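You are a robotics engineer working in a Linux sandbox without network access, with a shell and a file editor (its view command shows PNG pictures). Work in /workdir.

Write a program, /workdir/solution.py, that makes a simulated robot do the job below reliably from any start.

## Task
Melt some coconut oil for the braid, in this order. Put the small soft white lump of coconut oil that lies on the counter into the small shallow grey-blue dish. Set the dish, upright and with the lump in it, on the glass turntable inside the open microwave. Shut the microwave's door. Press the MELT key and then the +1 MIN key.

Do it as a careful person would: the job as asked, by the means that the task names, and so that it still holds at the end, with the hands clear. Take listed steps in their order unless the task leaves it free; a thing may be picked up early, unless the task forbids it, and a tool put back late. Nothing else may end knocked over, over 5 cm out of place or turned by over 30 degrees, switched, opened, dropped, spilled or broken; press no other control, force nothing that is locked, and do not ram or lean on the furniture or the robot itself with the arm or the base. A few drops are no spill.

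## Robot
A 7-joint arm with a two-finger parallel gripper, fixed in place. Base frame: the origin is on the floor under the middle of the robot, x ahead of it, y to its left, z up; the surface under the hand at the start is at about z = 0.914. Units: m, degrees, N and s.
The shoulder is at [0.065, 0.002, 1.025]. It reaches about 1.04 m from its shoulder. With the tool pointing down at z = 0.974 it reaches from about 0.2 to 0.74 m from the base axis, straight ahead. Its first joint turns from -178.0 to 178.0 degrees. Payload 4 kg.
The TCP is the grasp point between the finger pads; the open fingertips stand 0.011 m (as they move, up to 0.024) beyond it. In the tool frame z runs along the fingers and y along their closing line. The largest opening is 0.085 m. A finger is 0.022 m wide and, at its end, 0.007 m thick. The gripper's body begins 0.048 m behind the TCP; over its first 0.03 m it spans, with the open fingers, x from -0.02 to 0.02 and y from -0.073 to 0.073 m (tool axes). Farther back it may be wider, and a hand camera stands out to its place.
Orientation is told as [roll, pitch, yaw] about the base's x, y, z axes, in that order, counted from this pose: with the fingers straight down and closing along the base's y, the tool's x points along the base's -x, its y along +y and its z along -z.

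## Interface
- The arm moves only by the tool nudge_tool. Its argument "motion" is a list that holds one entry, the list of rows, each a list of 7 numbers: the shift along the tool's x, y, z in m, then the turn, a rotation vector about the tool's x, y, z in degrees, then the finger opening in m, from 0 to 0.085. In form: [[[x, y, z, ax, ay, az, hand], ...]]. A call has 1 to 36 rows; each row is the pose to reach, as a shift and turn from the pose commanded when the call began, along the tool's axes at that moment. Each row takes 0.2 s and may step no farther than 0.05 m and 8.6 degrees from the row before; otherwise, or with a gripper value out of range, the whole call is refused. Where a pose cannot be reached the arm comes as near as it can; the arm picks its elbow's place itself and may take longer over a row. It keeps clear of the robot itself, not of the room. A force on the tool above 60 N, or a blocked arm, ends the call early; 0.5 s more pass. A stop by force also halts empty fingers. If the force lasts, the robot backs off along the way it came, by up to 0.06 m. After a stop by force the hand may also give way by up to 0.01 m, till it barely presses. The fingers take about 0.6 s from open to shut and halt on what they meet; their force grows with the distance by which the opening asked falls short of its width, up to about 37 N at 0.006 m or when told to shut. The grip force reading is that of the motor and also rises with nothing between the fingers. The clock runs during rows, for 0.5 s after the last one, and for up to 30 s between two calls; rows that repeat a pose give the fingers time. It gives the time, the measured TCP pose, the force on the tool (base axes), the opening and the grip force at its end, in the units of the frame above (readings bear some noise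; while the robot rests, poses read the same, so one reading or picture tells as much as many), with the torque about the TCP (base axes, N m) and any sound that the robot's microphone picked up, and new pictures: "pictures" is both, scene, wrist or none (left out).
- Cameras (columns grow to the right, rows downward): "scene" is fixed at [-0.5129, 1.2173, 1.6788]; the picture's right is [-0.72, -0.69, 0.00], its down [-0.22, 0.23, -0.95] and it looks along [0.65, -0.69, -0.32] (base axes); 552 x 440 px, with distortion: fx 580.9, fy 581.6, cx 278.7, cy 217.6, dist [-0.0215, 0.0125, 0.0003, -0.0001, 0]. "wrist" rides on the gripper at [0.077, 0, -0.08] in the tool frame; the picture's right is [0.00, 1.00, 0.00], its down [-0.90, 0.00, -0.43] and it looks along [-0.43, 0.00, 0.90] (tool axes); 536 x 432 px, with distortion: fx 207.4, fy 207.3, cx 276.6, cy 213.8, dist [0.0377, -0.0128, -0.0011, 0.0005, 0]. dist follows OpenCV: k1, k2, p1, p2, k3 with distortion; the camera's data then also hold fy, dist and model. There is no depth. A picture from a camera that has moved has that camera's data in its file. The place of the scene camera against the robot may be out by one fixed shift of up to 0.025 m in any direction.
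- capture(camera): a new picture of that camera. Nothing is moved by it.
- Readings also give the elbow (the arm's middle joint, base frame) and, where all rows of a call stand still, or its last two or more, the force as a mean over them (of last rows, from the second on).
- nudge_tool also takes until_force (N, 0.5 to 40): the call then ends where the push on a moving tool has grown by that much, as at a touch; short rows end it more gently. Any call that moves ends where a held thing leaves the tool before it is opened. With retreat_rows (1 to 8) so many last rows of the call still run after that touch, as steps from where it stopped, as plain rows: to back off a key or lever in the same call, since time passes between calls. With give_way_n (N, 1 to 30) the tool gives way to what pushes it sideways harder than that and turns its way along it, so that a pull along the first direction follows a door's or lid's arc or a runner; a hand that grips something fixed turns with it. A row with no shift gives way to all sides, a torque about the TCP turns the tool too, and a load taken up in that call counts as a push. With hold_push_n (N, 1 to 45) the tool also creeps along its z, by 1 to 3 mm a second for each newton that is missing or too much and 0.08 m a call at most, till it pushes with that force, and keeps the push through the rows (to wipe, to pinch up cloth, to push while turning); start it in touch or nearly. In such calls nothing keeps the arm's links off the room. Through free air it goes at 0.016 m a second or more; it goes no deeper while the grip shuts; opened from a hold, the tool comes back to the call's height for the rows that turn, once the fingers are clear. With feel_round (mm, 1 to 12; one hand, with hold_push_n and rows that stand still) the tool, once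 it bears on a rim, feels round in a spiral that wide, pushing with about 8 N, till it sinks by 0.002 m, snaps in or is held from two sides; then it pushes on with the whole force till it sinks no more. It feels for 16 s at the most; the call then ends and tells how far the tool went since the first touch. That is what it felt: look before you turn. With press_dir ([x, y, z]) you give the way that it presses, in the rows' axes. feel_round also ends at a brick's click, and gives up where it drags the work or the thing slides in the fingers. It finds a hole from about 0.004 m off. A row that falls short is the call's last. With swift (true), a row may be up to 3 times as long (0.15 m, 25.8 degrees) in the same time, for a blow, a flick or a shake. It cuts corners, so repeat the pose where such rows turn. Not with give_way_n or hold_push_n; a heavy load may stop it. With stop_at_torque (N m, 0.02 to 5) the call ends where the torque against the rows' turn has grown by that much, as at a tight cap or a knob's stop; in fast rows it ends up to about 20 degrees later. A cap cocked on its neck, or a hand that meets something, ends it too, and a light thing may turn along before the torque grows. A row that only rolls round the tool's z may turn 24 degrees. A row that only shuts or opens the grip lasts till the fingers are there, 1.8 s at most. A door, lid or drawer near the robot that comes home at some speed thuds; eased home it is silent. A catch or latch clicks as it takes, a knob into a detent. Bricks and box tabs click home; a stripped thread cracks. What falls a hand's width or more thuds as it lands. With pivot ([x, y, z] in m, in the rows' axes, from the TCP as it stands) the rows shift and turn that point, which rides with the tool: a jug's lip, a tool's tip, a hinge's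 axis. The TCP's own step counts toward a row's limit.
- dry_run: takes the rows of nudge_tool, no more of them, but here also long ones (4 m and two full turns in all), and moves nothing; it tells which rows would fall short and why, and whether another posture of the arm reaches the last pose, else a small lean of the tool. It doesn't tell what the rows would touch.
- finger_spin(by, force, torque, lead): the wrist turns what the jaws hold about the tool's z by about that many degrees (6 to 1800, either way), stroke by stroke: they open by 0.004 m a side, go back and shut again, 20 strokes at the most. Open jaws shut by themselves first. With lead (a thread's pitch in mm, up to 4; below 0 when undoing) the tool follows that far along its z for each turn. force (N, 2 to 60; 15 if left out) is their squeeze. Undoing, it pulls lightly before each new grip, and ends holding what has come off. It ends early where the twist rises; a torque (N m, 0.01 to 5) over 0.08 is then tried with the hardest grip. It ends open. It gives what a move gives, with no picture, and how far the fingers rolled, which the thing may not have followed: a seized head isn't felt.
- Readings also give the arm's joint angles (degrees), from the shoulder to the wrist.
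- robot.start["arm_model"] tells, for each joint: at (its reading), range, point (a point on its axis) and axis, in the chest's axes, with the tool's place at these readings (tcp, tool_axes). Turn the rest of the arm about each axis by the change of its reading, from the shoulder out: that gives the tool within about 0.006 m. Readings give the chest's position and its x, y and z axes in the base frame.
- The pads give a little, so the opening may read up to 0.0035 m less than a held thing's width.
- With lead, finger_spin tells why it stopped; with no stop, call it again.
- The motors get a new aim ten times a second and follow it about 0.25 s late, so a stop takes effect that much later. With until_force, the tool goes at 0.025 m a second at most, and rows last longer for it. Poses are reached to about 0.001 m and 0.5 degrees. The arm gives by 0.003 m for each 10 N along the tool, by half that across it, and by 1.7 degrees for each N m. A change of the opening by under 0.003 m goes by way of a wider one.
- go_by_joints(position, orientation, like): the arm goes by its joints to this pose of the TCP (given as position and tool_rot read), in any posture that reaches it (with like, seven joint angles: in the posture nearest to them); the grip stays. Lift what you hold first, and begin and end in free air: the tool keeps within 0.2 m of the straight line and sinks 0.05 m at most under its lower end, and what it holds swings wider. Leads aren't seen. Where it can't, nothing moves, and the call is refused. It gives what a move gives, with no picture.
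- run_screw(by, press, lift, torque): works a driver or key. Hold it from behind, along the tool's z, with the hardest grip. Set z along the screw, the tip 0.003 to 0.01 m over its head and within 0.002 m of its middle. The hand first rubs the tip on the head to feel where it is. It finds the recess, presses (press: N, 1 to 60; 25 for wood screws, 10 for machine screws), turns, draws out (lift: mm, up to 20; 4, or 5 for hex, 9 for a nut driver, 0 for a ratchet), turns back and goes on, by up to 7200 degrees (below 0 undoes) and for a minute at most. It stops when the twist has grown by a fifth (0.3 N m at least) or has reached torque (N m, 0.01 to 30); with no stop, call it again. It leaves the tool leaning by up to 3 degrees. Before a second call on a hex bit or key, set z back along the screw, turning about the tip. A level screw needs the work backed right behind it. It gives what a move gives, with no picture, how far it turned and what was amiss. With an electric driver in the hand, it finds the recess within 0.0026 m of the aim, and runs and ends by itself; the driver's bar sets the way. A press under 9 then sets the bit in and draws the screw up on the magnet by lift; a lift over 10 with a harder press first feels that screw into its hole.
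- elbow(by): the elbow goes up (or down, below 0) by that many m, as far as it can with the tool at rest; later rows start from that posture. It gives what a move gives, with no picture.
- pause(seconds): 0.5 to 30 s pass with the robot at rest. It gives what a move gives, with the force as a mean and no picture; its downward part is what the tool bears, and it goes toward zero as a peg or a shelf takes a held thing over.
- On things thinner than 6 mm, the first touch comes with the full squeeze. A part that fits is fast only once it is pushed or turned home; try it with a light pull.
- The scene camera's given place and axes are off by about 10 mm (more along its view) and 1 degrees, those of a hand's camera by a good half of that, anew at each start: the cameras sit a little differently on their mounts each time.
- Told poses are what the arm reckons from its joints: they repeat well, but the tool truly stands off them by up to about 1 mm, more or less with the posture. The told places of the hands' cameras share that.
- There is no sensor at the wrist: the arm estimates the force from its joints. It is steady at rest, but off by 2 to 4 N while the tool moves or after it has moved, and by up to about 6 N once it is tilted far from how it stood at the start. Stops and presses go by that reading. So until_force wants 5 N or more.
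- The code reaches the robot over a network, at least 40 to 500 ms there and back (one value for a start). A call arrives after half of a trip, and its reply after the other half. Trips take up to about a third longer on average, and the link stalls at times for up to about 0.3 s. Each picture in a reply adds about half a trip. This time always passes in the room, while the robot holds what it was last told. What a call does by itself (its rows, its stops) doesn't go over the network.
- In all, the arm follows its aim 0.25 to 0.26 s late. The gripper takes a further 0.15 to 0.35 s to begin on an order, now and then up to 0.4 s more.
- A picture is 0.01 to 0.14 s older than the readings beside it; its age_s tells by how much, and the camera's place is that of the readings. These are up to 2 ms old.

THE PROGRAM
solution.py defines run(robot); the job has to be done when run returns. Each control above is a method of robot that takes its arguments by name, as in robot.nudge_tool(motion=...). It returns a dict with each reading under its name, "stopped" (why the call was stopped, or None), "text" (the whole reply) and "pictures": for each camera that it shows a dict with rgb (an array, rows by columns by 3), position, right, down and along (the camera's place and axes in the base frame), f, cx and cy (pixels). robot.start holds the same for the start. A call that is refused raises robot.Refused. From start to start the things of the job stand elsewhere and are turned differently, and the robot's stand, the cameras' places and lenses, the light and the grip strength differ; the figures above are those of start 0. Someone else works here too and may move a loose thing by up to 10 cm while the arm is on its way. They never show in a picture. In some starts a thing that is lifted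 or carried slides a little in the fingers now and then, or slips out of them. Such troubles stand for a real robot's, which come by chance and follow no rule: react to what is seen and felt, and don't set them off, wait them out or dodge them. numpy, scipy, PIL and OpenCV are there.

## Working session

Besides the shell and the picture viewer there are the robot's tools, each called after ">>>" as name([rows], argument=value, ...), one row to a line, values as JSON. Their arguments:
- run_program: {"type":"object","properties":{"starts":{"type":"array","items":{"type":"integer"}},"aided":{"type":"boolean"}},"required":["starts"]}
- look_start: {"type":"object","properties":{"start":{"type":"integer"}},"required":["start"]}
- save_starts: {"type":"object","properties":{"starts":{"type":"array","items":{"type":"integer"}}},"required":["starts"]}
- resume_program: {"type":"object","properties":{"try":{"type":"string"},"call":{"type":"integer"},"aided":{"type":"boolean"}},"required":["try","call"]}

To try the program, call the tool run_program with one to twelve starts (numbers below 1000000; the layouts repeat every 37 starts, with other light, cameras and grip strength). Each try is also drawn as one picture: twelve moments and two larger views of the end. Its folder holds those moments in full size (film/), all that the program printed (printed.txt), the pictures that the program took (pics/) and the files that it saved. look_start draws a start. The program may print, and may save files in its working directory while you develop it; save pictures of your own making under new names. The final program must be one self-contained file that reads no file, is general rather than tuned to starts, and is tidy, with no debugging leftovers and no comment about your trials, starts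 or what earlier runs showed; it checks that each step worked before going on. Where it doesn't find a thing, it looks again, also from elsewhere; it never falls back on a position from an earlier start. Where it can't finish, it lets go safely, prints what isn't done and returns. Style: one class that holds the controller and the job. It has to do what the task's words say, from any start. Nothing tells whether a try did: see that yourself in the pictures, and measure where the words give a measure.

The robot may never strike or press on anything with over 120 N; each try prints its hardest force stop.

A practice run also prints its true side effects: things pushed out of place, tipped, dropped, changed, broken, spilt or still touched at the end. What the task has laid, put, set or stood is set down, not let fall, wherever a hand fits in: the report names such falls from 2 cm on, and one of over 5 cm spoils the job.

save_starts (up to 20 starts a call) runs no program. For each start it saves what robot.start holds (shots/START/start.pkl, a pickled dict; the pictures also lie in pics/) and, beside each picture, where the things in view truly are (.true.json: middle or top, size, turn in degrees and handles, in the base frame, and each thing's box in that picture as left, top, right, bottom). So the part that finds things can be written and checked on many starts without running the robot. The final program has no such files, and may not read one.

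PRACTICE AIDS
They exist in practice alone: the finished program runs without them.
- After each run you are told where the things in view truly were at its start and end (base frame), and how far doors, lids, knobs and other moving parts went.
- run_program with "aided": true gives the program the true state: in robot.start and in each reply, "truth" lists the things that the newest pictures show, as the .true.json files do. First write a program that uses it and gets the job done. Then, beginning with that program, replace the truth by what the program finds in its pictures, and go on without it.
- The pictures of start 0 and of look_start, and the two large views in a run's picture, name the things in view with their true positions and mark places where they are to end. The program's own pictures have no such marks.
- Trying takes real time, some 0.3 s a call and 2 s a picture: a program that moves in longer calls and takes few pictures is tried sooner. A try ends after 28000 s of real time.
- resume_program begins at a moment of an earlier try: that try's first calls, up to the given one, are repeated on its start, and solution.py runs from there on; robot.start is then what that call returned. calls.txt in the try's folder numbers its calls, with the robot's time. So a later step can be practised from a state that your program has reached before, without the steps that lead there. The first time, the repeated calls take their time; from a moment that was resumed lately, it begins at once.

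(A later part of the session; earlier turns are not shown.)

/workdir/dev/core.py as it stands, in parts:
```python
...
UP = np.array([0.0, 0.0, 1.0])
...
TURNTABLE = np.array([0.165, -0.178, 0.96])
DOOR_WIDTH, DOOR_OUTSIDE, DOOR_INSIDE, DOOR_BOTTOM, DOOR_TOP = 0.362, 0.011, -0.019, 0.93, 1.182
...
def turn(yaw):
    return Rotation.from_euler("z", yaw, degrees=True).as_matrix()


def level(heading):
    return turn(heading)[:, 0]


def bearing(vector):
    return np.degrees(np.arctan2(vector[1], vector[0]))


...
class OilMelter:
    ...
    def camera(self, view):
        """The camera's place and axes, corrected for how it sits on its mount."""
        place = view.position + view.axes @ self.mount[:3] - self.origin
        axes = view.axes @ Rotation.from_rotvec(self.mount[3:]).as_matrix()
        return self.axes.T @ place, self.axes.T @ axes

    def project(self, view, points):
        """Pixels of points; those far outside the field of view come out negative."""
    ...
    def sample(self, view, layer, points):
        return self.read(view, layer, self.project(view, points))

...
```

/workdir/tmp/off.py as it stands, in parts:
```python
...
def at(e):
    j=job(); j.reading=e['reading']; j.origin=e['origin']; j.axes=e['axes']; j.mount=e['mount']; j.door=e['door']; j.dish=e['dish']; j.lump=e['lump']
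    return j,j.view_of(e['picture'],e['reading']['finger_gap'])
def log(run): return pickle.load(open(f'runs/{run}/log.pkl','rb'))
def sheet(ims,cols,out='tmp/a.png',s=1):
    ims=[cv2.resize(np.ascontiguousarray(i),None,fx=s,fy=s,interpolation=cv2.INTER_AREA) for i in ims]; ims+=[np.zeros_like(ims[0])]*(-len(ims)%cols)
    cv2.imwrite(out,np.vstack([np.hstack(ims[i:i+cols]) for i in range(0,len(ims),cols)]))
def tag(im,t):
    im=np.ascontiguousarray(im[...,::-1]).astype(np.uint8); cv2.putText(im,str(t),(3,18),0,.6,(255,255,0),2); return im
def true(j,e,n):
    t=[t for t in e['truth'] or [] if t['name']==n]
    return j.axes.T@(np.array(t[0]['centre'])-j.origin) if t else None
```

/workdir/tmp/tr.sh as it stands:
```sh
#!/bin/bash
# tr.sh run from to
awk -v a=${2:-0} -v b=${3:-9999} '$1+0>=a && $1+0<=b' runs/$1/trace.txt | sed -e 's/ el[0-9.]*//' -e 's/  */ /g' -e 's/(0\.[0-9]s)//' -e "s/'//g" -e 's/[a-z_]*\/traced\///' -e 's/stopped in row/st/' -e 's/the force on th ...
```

View /workdir/tmp/a.png

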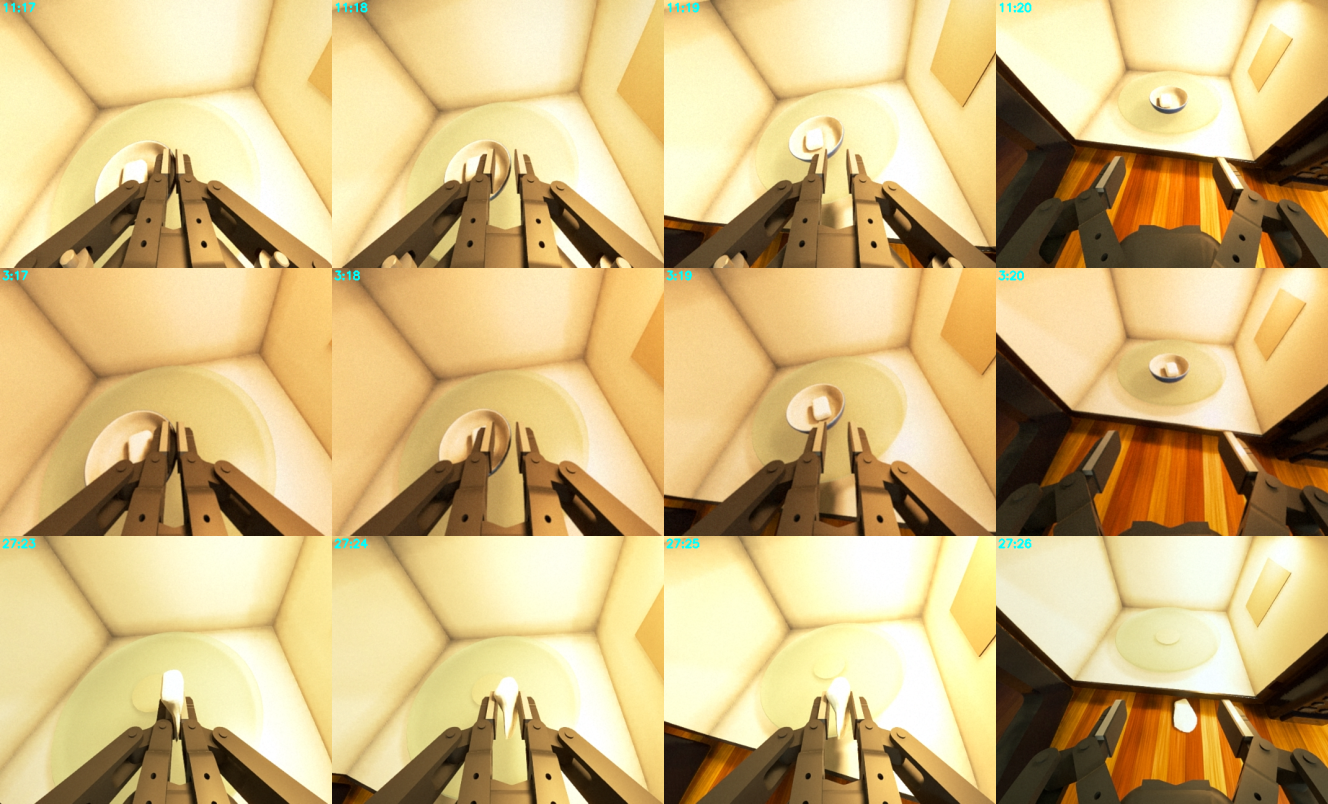

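```bash
cd /workdir && cat > tmp/e4.py <<'EOF'
from off import *
ims=[]
for r in ('013_start11','013_start13','013_start2'):
    L=log(r); fin=L[-1]
    idx=[i for i,e in enumerate(L) if e['who'].endswith('find_microwave')][-3:]
    for i in idx:
        e=dict(L[i]); e.update(origin=fin['origin'],axes=fin['axes'],mount=fin['mount'])
        j,v=at(e); im=tag((np.asarray(e['picture']['rgb'])/255.)**.6*255,f'{r[9:]}:{i}')
        C=np.array(list(product((-DOOR_OUTSIDE,-DOOR_INSIDE),(-DOOR_WIDTH,0),(DOOR_BOTTOM,DOOR_TOP))))@turn(-80).T
        for a in range(8):
            for b in (1,2,4):
                if not a&b:
                    P=j.project(v,C[a]+np.linspace(0,1,14)[:,None]*(C[a|b]-C[a]))
                    for p in P: cv2.circle(im,tuple(np.round(p).astype(int)),1,(255,255,0) if a&4 else (255,0,255),-1)
        ims.append(im)
sheet(ims,3,s=.9)
EOF
python3 tmp/e4.py
```

```text
(no output)
```

View /workdir/tmp/a.png

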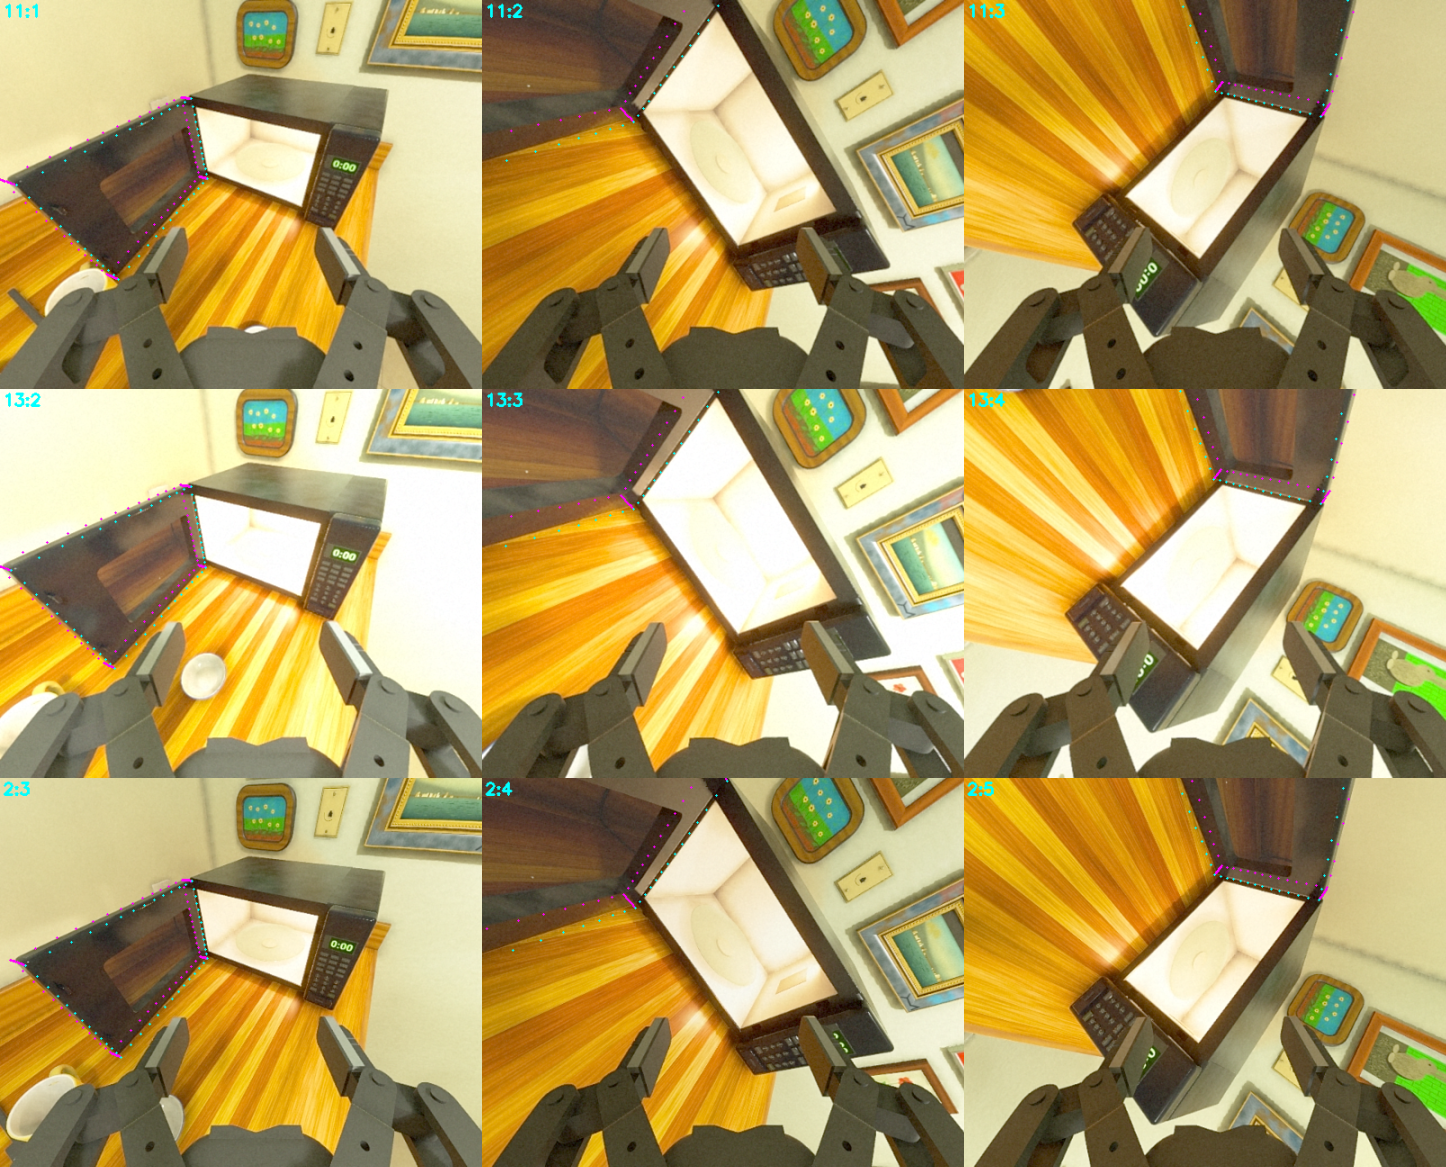

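```bash
cd /workdir && cat > tmp/e5.py <<'EOF'
from off import *
import glob
runs=[r[5:] for r in sorted(glob.glob('runs/009*')+glob.glob('runs/013*')) if r!='runs/009_start2']
D=[]
for r in runs:
    L=log(r); fin=L[-1]; V=[]
    for i in [i for i,e in enumerate(L) if e['who'].endswith('find_microwave')][-4:]:
        e=dict(L[i]); e.update(origin=fin['origin'],axes=fin['axes'],mount=fin['mount']); j,v=at(e); v.red=np.log(v.rgb[...,0]+15); V.append(v)
    D.append((r,j,V))
ln=np.linspace(0.06,0.34,40)[:,None]*[0,-1,0]
def con(j,V,angle,x,z,out,d=.003):
    ax=turn(-angle); t=0; line=ln+[x,0,z]; out=np.array(out)*d
    for v in V:
        o,s=j.sample(v,v.red,(line+out)@ax.T); i,s2=j.sample(v,v.red,(line-out)@ax.T)
        t+=np.clip(o-i,-.8,.8)[s&s2].sum()
    return t
xs=np.arange(.006,.024,.002); zs=np.arange(.926,.942,.002)
print('bottom',zs)
for x in xs: print('%.3f'%x,[int(sum(con(j,V,80,x,z,[.7,0,-.7],.002) for r,j,V in D)) for z in zs])
xs=np.arange(-.018,-.002,.002); zs=np.arange(1.172,1.188,.002)
print('top',zs)
for x in xs: print('%.3f'%x,[int(sum(con(j,V,80,x,z,[-.7,0,.7],.002) for r,j,V in D)) for z in zs])
pickle.dump(D,open('tmp/D.pkl','wb')) if 0 else None
EOF
python3 tmp/e5.py; grep -h "microwave door" -A12 shots/0/pics/*scene*.true.json | head -5 | cut -c1-900
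```

```text
bottom [0.926 0.928 0.93  0.932 0.934 0.936 0.938 0.94 ]
0.006 [438, 391, 303, 203, 120, 61, 25, 7]
0.008 [454, 461, 418, 326, 224, 136, 72, 32]
0.010 [408, 481, 498, 452, 357, 249, 152, 83]
0.012 [259, 381, 485, 532, 501, 400, 277, 172]
0.014 [115, 200, 326, 459, 540, 546, 458, 324]
0.016 [67, 96, 158, 267, 406, 520, 564, 509]
0.018 [53, 65, 88, 136, 222, 345, 470, 543]
0.020 [45, 52, 62, 84, 125, 198, 303, 417]
0.022 [38, 42, 48, 59, 79, 117, 183, 277]
top [1.172 1.174 1.176 1.178 1.18  1.182 1.184 1.186 1.188]
-0.018 [395, 452, 524, 530, 333, 109, 17, 4, 3]
-0.016 [357, 436, 497, 556, 443, 192, 38, 7, 4]
-0.014 [297, 416, 468, 540, 526, 306, 83, 13, 5]
-0.012 [220, 378, 449, 508, 565, 430, 162, 29, 7]
-0.010 [141, 317, 431, 474, 553, 525, 279, 66, 13]
-0.008 [71, 240, 400, 453, 507, 566, 412, 138, 27]
-0.006 [15, 157, 347, 445, 463, 555, 516, 253, 61]
-0.004 [-23, 79, 270, 428, 445, 499, 557, 387, 130]
{"time_s": 0.0, "things": [{"name": "coconut oil lump", "centre": [0.389, 0.247, 0.922], "corners": [[0.394, 0.23, 0.924], [0.404, 0.258, 0.924], [0.384, 0.265, 0.924], [0.374, 0.237, 0.92]], "top_z": 0.93, "box": [284, 319, 298, 329]}, {"name": "melting dish", "centre": [0.47, 0.167, 0.929], "size": [0.085, 0.083, 0.03], "yaw": -135.0, "tilt": 0, "foot_top_z": [0.914, 0.944], "box": [275, 290, 306, 310]}, {"name": "plate glass", "top": [1.007, -0.16, 0.96], "size": [0.172, 0.172], "yaw": -135.0}, {"name": "microwave door", "centre": [0.87, 0.184, 1.055], "handles": [[0.743, 0.273, 1.18]], "moves": "turns", "axis": [0.0, 0.0, -1.0], "pivot": [1.016, 0.083, 0.0], "now": 80.0, "shut_open": [0.0, 100.0], "box": [186, 171, 207, 287]}, {"name": "pizza key", "centre": [0.707, -0.209, 1.092], "handles": [[0.706, -0.207, 1.092]], "moves": "slides", "axis": [0.71, -0.71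, 0.0], "now": -0.0, "shut_
```

```bash
cd /workdir && cat >> tmp/e5.py <<'EOF'
A=np.arange(30,105,.5)
for r,j,V in D:
    out=[]
    for VV in (V,V[:2],V[1:2]):
        s=np.array([con(j,VV,a,.015,.936,[.7,0,-.7],.004)+con(j,VV,a,-.009,1.181,[-.7,0,.7],.004) for a in A]); k=s.argmax()
        out.append('%.1f %.0f second %.0f'%(A[k],s[k],s[np.abs(A-A[k])>4].max()))
    print(r,' | '.join(out))
EOF
python3 tmp/e5.py | tail -10; cat > tmp/e6.py <<'EOF'
from off import *
import glob
ims=[]
for r in ('013_start2','013_start3','013_start7','013_start13','013_start27','013_start12'):
    L=log(r); o=[]
    for i,e in enumerate(L):
        if e['who'].endswith('shut_door'):
            j,v=at(e); g=np.array(list(product([.0195],np.linspace(-.32,-.04,30),np.linspace(.96,1.15,20))))
            w,s=j.sample(v,v.white,g); o.append((i,s.sum(),np.percentile(w[s],[25,50,75]).round()))
            if len(ims)<8: ims.append(tag(np.asarray(e['picture']['rgb']),f'{r[9:]}:{i}'))
    print(r,o)
sheet(ims,4,s=.6)
EOF
python3 tmp/e6.py
```

```text
009_start0 80.0 146 second 76 | 80.0 109 second 57 | 80.0 48 second 29
009_start10 80.0 130 second 58 | 80.0 95 second 39 | 79.0 48 second 26
013_start11 80.0 150 second 72 | 80.0 112 second 55 | 81.0 49 second 34
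013_start12 80.0 148 second 65 | 80.0 113 second 49 | 80.0 49 second 26
013_start13 80.0 139 second 64 | 80.0 103 second 47 | 79.0 47 second 23
013_start2 80.5 161 second 80 | 80.5 122 second 60 | 80.5 59 second 31
013_start27 80.0 155 second 70 | 80.5 117 second 60 | 81.0 55 second 33
013_start3 80.5 150 second 79 | 80.5 115 second 60 | 80.5 53 second 31
013_start35 80.5 148 second 69 | 80.5 111 second 50 | 81.0 55 second 33
013_start7 80.5 148 second 77 | 80.5 112 second 60 | 79.5 49 second 27
013_start2 [(23, np.int64(531), array([ 8., 22., 51.])), (24, np.int64(556), array([13., 21., 40.]))]
013_start3 [(21, np.int64(530), array([ 8., 28., 52.])), (22, np.int64(557), array([11., 17., 35.]))]
013_start7 [(25, np.int64(519), array([11., 33., 62.])), (26, np.int64(540), array([16., 25., 46.]))]
013_start13 [(25, np.int64(530), array([20., 58., 86.])), (26, np.int64(548), array([22., 32., 59.]))]
013_start27 [(27, np.int64(533), array([ 9., 30., 59.])), (28, np.int64(557), array([14., 23., 44.]))]
013_start12 [(46, np.int64(518), array([ 9., 26., 56.])), (47, np.int64(547), array([13., 22., 43.]))]
```

View /workdir/tmp/a.png

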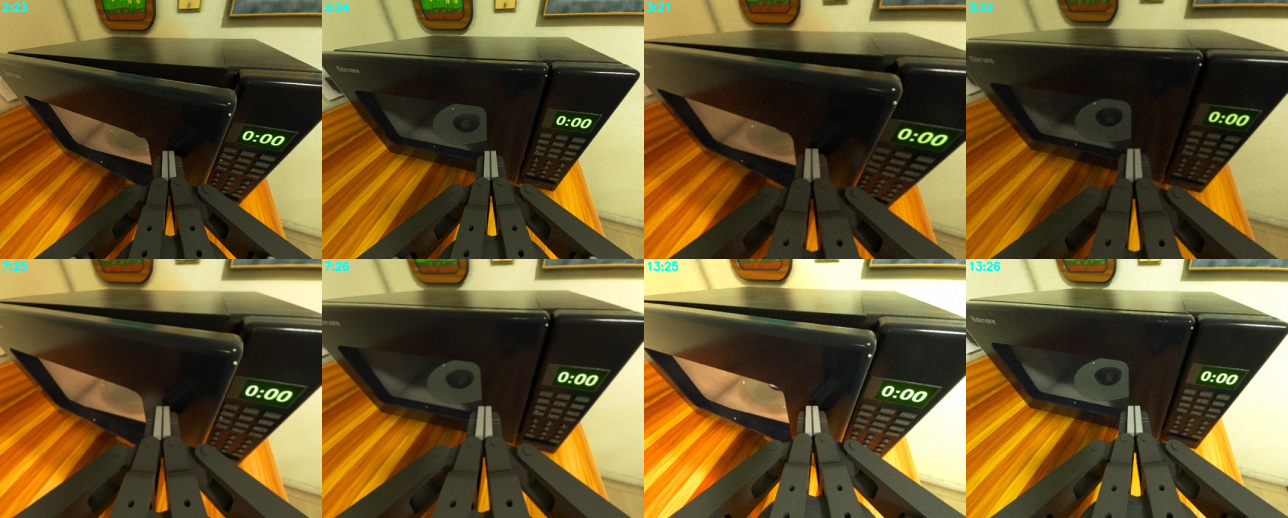

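```bash
cd /workdir && cat > tmp/e6.py <<'EOF'
from off import *
import glob
for r in ('013_start2','013_start3','013_start7','013_start13','013_start27','013_start12'):
    L=log(r); o=[]
    for i,e in enumerate(L):
        if e['who'].endswith('shut_door'):
            j,v=at(e); g=np.array(list(product([-.01],np.linspace(-.24,-.1,15),np.linspace(1.02,1.1,9))))
            if not o: g=g@turn(-8).T
            w,s=j.sample(v,v.rgb[...,0],g); b=j.sample(v,v.rgb[...,2],g)[0]; o.append((i,int(s.sum()),np.percentile(w[s],[25,50,75]).round(),np.median((w-b)[s]).round()))
    print(r,o)
def inside(j,v):
    grid=np.array(list(product(np.arange(0.03,0.27,0.003),np.arange(-0.3,-0.05,0.003),[TURNTABLE[2]])))
    cam=j.camera(v)[0]
    sp=np.array([level(bearing(cam-TURNTABLE)+a) for a in range(-70,71,10)])
    g=np.log(v.rgb[...,0]+20)
    f=lambda r,z: j.sample(v,g,grid[:,None]+r*sp+z*UP)[0]
    wall=f(.039,.022); inner=f(.036,.03); below=f(.04,.0)
    s=np.clip(np.minimum(inner,below)-wall,-1,1).mean(1)
    k=s.argmax(); return grid[k],s[k]
for r in [r[5:] for r in sorted(glob.glob('runs/009*')+glob.glob('runs/013*')) if r!='runs/009_start2']:
    L=log(r)
    for i,e in enumerate(L):
        if e['who'].endswith('load_dish') and (i==len(L)-1 or L[i+1]['who'].endswith('shut_door')):
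            j,v=at(e); p,s=inside(j,v); d=true(j,e,'melting dish'); print(r,p,'%.2f'%s,d)
EOF
python3 tmp/e6.py
```

```text
013_start2 [(23, 132, array([ 30., 106., 123.]), np.float32(56.0)), (24, 135, array([36., 52., 60.]), np.float32(13.0))]
013_start3 [(21, 133, array([ 24.,  96., 122.]), np.float32(53.0)), (22, 135, array([33., 49., 59.]), np.float32(14.0))]
013_start7 [(25, 130, array([ 33., 126., 150.]), np.float32(68.0)), (26, 135, array([42., 62., 73.]), np.float32(16.0))]
013_start13 [(25, 132, array([ 44., 163., 194.]), np.float32(83.0)), (26, 135, array([48., 71., 80.]), np.float32(12.0))]
013_start27 [(27, 132, array([ 27., 107., 123.]), np.float32(50.0)), (28, 135, array([37., 55., 63.]), np.float32(11.0))]
013_start12 [(46, 131, array([ 27., 109., 129.]), np.float32(55.0)), (47, 135, array([33., 50., 58.]), np.float32(8.0))]
009_start0 [ 0.162 -0.177  0.96 ] 0.68 [ 0.1644 -0.1806  0.975 ]
009_start10 [ 0.168 -0.18   0.96 ] 0.64 [ 0.1683 -0.1799  0.975 ]
013_start11 [ 0.129 -0.177  0.96 ] 0.58 [ 0.1273 -0.1794  0.975 ]
013_start13 [ 0.129 -0.18   0.96 ] 0.51 [ 0.1304 -0.1783  0.975 ]
013_start2 [ 0.117 -0.189  0.96 ] 0.55 [ 0.1186 -0.188   0.975 ]
013_start27 [ 0.141 -0.186  0.96 ] 0.03 [-0.248  -0.3048  0.929 ]
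013_start3 [ 0.132 -0.177  0.96 ] 0.62 [ 0.1283 -0.1793  0.975 ]
013_start7 [ 0.126 -0.177  0.96 ] 0.56 [ 0.128  -0.1752  0.975 ]
```

```bash
cd /workdir && cp dev/core.py dev/core_v1.py && wc -l dev/core.py && grep -n "def " dev/core.py | sed -n 30,80p && tmp/tr.sh 013_start35 60 200 190 | tail -22 && tmp/tr.sh 013_start7 20 200 170 | grep -v LOOK | tail -62
```

```text
869 dev/core.py
289:    def camera(self, view):
295:    def project(self, view, points):
308:    def rays(self, view, pixels):
312:    def at_height(self, view, pixels, height):
317:    def read(view, layer, pixels):
322:    def sample(self, view, layer, points):
325:    def view_pose(self, place, target, roll=0):
334:    def set_frame(self, x, y, yaw):
337:    def mouth_outlines(self, view):
349:    def spot_microwave(self, view):
351:        def misfit(pose, corners):
372:    def mouth_edges(self, view, span):
394:    def fit_microwave(self, views):
396:        def misfit(values):
414:    def find_microwave(self):
436:    def door_angle(self, view):
442:        def contrast(angle):
458:    def rim_fit(self, view, centre):
485:    def dishes(self, view, around, spread):
492:        def ring_mean(radius):
509:    def lumps(self, view, around, spread):
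538:    def holds_lump(self, view, dish):
541:    def close_look(self, place):
549:    def search(self, finder, hint):
551:        def confirm(place):
580:    def pick_lump(self, lump):
602:    def lay_lump(self):
604:        def holding(place, tool):
640:    def give_up_lump(self):
645:    def fill_dish(self):
668:    def pinch(foot, heading):
681:    def plan_setting(self):
683:        def merit(plan):
692:    def plan_pinch(self, porch, last):
694:        def merit(heading):
705:    def hover(position, tool, distance=0.045):
708:    def take_dish(self, porch, last):
737:    def release_dish(self, rise=0.045):
741:    def carry(self, *way):
747:    def load_dish(self):
779:    def door_pose(angle, heading, pitch, gap=0.0):
791:    def shut_door(self):
793:        def sweep(plan, angles, gap=0.0):
798:        def merit(plan):
821:    def read_display(self):
835:    def press(self, key, before):
853:    def run(self):
868:def run(robot):
 78.0 LOOK 10 search/confirm/close_look dish [-0.418 -0.2998 0.929 ] 0 lump [-0.4222 -0.2814 0.935 ]
 78.0 dishes -> [{place: ([-0.4188, -0.3007, 0.914 ]), radius: 0.0423, share: 1.0}] 
 78.0 holds_lump -> True 
 78.0 plan_setting -> [([ 0.115, -0.188, 0.96 ]), 13] 
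 82.3 bend_wrist 16 [-0.4291 -0.3198 1.2984] e1.9 J [44, -15, 24, 106, 30, 24, -26] F [1.5, -0.6, -0.5] g 0.0196 0.0 
 85.3 by_joints -> True 
 85.3 plan_pinch -> 5 
 89.7 take_dish 17 [-0.4801 -0.3479 0.9973] e2.1 J [19, 41, -48, 119, -94, -100, 12] F [-0.6, -1.5, 1.2] g 0.0196 0.2 
 89.7 LOOK 11 take_dish dish [-0.418 -0.2998 0.929 ] 0 lump [-0.4222 -0.2814 0.935 ]
 89.7 dishes -> [{place: ([-0.4176, -0.2995, 0.914 ]), radius: 0.0426, share: 0.6667}] 
 92.1 take_dish 7 [-0.4311 -0.3418 0.978 ] e0.4 J [13, 43, -46, 120, -86, -96, 13] F [-0.8, -1.3, 2.5] g 0.0196 0.1 
 92.1 LOOK 12 take_dish dish [-0.418 -0.2998 0.929 ] 0 lump [-0.4222 -0.2814 0.935 ]
 95.2 take_dish 10 [-0.4209 -0.3404 0.9481] e0.4 J [13, 47, -43, 121, -83, -95, 10] F [0.1, -0.9, 1.1] g 0.0196 0.0 
 97.3 fingers 4 [-0.4208 -0.3404 0.948 ] e0.1 J [13, 47, -43, 121, -83, -95, 10] F [0.0, -0.7, 0.5] g 0.0076 41.5 
 97.3 take_dish -> 5 
 99.0 carry 5 [-0.4207 -0.3405 0.9632] e0.3 J [12, 45, -44, 120, -84, -95, 12] F [-1.0, -1.3, 0.4] g 0.0028 37.3 
 99.0 LOOK 13 carry dish [-0.4116 -0.2991 0.932 ] 5 lump [-0.4095 -0.2927 0.933 ]
 99.0 carry -> True 
 104.5 carry 23 [-0.0622 -0.2319 0.9661] e3.9 J [-12, 58, -34, 75, -60, -54, 50] F [0.3, 0.0, 1.1] g 0.0 33.4 st 23: the held thing left the tool; the commanded pose is
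 104.5 LOOK 14 carry dish [-0.123 -0.2089 0.929 ] 0 lump [-0.1216 -0.2004 0.93 ]
 104.5 carry -> False 
 104.5 Traceback (most recent call last):
 72.8 lumps -> [{place: ([-0.5703, -0.337 , 0.914 ]), width: 0.0223, length: 0.0402, heading: 106.4141, score: 0.586}, {place: ([-0.5703, -0.3371, 0.914 ]), width: 0.0232
 75.3 pick_lump 7 [-0.5705 -0.3365 0.9764] e0.6 J [-12, 20, -37, 101, 13, 64, -13] F [0.8, -1.1, -0.5] g 0.0418 0.1 
 75.3 lumps -> [{place: ([-0.5693, -0.3402, 0.914 ]), width: 0.0222, length: 0.0409, heading: 105.9735, score: 0.5054}] 
 78.5 pick_lump 9 [-0.5703 -0.3369 0.9419] e0.2 J [-10, 22, -36, 105, 15, 58, -15] F [0.6, 0.5, -1.6] g 0.0418 0.0 
 80.6 fingers 4 [-0.5703 -0.3369 0.942 ] e0.1 J [-10, 22, -36, 105, 15, 58, -15] F [0.7, 0.0, -1.6] g 0.0201 0.0 
 82.2 fingers 4 [-0.5702 -0.3368 0.942 ] e0.1 J [-10, 22, -36, 105, 15, 58, -15] F [0.8, -0.3, -1.3] g 0.0177 1.8 
 84.5 pick_lump 8 [-0.5703 -0.337 0.9847] e0.1 J [-12, 19, -37, 100, 12, 66, -12] F [0.8, 0.6, -2.0] g 0.0177 1.8 
 84.5 pick_lump -> True 
 89.3 lay_lump 20 [-0.2044 -0.1848 0.9848] e1.1 J [-30, 42, -8, 57, 5, 82, -52] F [0.9, 0.4, -1.5] g 0.0177 1.3 
 89.3 dishes -> [{place: ([-0.2051, -0.1855, 0.914 ]), radius: 0.0431, share: 0.5972}] 
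 92.6 lay_lump 9 [-0.2051 -0.1818 0.951 ] e0.8 J [-29, 43, -8, 61, 6, 76, -53] F [0.0, 1.1, -0.7] g 0.0177 1.3 
 94.5 fingers 4 [-0.2051 -0.1817 0.9512] e0.2 J [-29, 43, -8, 61, 6, 76, -53] F [0.1, 1.0, -0.8] g 0.0248 0.1 
 96.3 lay_lump 5 [-0.2052 -0.1819 0.9546] e0.6 J [-29, 43, -8, 60, 5, 77, -53] F [0.1, -0.4, -1.8] g 0.0316 0.1 
 98.6 lay_lump 8 [-0.2054 -0.1817 1.0052] e0.7 J [-28, 41, -7, 54, 5, 85, -52] F [-0.1, 0.3, -1.3] g 0.0316 0.2 
 98.6 lay_lump -> True 
 101.7 close_look 12 [-0.2385 -0.256 1.0328] e1.2 J [-38, 30, -20, 72, 10, 80, -8] F [1.4, 0.5, -1.5] g 0.0853 0.1 
 101.7 dishes -> [{place: ([-0.2038, -0.1856, 0.914 ]), radius: 0.043, share: 1.0}] 
 101.7 holds_lump -> True 
 101.7 plan_setting -> [([ 0.125, -0.178, 0.96 ]), 10] 
 106.3 bend_wrist 17 [-0.4462 -0.2074 1.299 ] e1.6 J [-32, -13, -22, 105, -29, 23, 26] F [-1.7, -0.8, -2.0] g 0.0195 0.2 
 109.4 by_joints -> True 
 109.4 plan_pinch -> 25 
 113.8 take_dish 18 [-0.2469 -0.2513 0.998 ] e0.6 J [-17, 34, -34, 124, -81, -81, 17] F [0.6, -0.8, 1.0] g 0.0195 0.1 
 113.8 dishes -> [{place: ([-0.2056, -0.1865, 0.914 ]), radius: 0.044, share: 0.625}] 
 116.3 take_dish 7 [-0.2038 -0.2302 0.9778] e0.6 J [-21, 37, -30, 121, -75, -76, 18] F [0.6, -1.3, -0.4] g 0.0195 0.0 
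 119.5 take_dish 10 [-0.1952 -0.2267 0.9478] e0.8 J [-21, 42, -29, 121, -70, -79, 13] F [-0.8, -0.9, 0.5] g 0.0195 0.0 
 120.9 settle 3 [-0.1949 -0.226 0.948 ] e0.5 J [-22, 42, -29, 121, -70, -78, 13] F [-1.2, -0.3, 0.1] g 0.0195 0.0 
 123.0 fingers 4 [-0.1949 -0.2259 0.9478] e0.2 J [-22, 42, -29, 121, -71, -78, 14] F [0.6, -1.5, -0.5] g 0.0068 30.6 
 123.0 take_dish -> 25 
 124.8 carry 5 [-0.1939 -0.2272 0.9639] e1.3 J [-22, 40, -29, 121, -71, -77, 15] F [0.5, -1.5, -1.6] g 0.0068 30.4 
 124.8 carry -> True 
 128.1 carry 11 [-0.0645 -0.2188 0.9626] e0.9 J [-30, 45, -24, 103, -76, -73, 26] F [-0.5, -0.6, -2.0] g 0.0068 31.2 
 128.1 carry -> True 
 130.6 carry 7 [-0.0648 -0.2199 1.0066] e0.6 J [-31, 40, -26, 102, -80, -72, 32] F [1.1, -1.4, -1.5] g 0.0068 30.0 
 130.6 carry -> True 
 134.5 carry 14 [ 0.1254 -0.219 1.0065] e0.5 J [-46, 47, -21, 84, -72, -54, 44] F [-0.6, -0.6, -2.9] g 0.0068 31.3 
 134.5 carry -> True 
 137.4 load_dish 9 [ 0.1254 -0.2204 0.9934] e1.5 J [-46, 48, -20, 85, -70, -54, 42] F [0.2, -1.2, 1.4] g 0.0068 30.1 
 139.8 fingers 4 [ 0.1255 -0.2198 0.9924] e1.2 J [-46, 48, -20, 85, -70, -54, 42] F [0.7, -1.0, -1.5] g 0.0201 0.1 
 141.9 load_dish 7 [ 0.1067 -0.2227 1.0136] e0.6 J [-45, 45, -21, 87, -73, -55, 43] F [0.4, -1.2, -0.7] g 0.0201 0.0 
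 144.8 load_dish 9 [ 0.057 -0.223 1.0131] e0.3 J [-42, 43, -22, 93, -74, -60, 40] F [0.4, -0.6, -1.2] g 0.0201 0.0 
 148.8 load_dish 14 [-0.0527 -0.2234 1.014 ] e0.8 J [-32, 39, -25, 101, -79, -70, 34] F [0.2, -0.9, -1.2] g 0.0201 0.0 
 150.7 load_dish 6 [-0.0601 -0.2044 1.0459] e0.2 J [-31, 38, -26, 93, -88, -71, 58] F [0.1, -2.5, -1.3] g 0.0853 0.0 
 150.7 load_dish -> True 
 155.2 shut_door 17 [-0.4175 -0.0573 1.1295] e1.7 J [4, 42, -34, 81, -82, -90, 64] F [-0.6, -1.2, -0.1] g 0.0 25.1 
 157.6 shut_door 8 [-0.3695 -0.0243 1.1158] e0.3 J [0, 44, -32, 78, -79, -84, 65] F [-0.1, -1.1, -1.9] g 0.0 25.2 
 164.1 shut_door 29 [-0.0826 -0.3163 1.1176] e2.0 J [-37, 17, -25, 122, -74, -64, 45] F [-0.1, -0.4, -1.1] g 0.0 25.2 
 169.6 shut_door 22 [-0.0365 -0.3199 1.115 ] e7.5 J [-40, 20, -22, 118, -71, -60, 45] F [-3.8, 13.3, -0.9] g 0.0 25.1 click 
 172.0 shut_door 8 [-0.1005 -0.3202 1.1161] e7.5 J [-34, 18, -27, 122, -78, -69, 44] F [0.5, -1.4, -0.5] g 0.0 24.8 
 174.5 read_display 7 [-0.0822 -0.4117 1.0559] e0.5 J [-31, 29, -23, 130, -79, -86, 24] F [0.4, -0.6, 0.0] g 0.0 25.0 
 174.5 read_display -> [., ([ 0. , -0.0003, -0.0006])] 
 177.4 press 9 [-0.05 -0.4248 1.066 ] e0.6 J [-46, 14, -24, 120, -95, -58, 56] F [0.7, -0.6, -1.0] g 0.0 25.2 
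 180.4 press 14 [-0.0382 -0.4239 1.0665] e6.3 J [-46, 15, -22, 119, -94, -57, 56] F [0.7, 2.5, -0.1] g 0.0 21.0 click st 11: FORCE
 182.3 press 6 [-0.0591 -0.4249 1.0669] e1.0 J [-44, 14, -24, 120, -96, -58, 56] F [0.4, -2.6, -1.8] g 0.0 24.9 
 184.5 read_display 7 [-0.0826 -0.4122 1.0549] e0.8 J [-29, 29, -21, 130, -80, -85, 24] F [-0.5, -1.8, -0.2] g 0.0 25.1 
 184.5 read_display -> [., ([ 0. , 0.0001, -0.0004])] 
 187.4 press 9 [-0.0499 -0.4243 1.0532] e0.7 J [-44, 16, -21, 121, -93, -58, 52] F [0.1, 0.4, -0.3] g 0.0 24.2 
 190.2 press 13 [-0.0382 -0.4245 1.0521] e6.3 J [-46, 17, -23, 120, -92, -57, 53] F [0.2, 1.5, 0.1] g 0.0 21.2 click st 10: FORCE
 192.2 press 6 [-0.0586 -0.4236 1.0523] e1.6 J [-44, 16, -24, 122, -94, -59, 52] F [0.6, -1.4, -1.2] g 0.0 25.4 
 194.3 read_display 7 [-0.0829 -0.4114 1.0557] e0.5 J [-29, 29, -21, 130, -80, -86, 24] F [-0.7, -1.3, -0.1] g 0.0 25.2 
 194.3 read_display -> [., ([ 0. , -0.0001, -0.0006])] 
 196.9 <module> 7 [-0.1634 -0.4126 1.1152] e1.4 J [-21, 20, -28, 128, -95, -92, 34] F [0.3, -1.4, 0.0] g 0.0 24.7 
```

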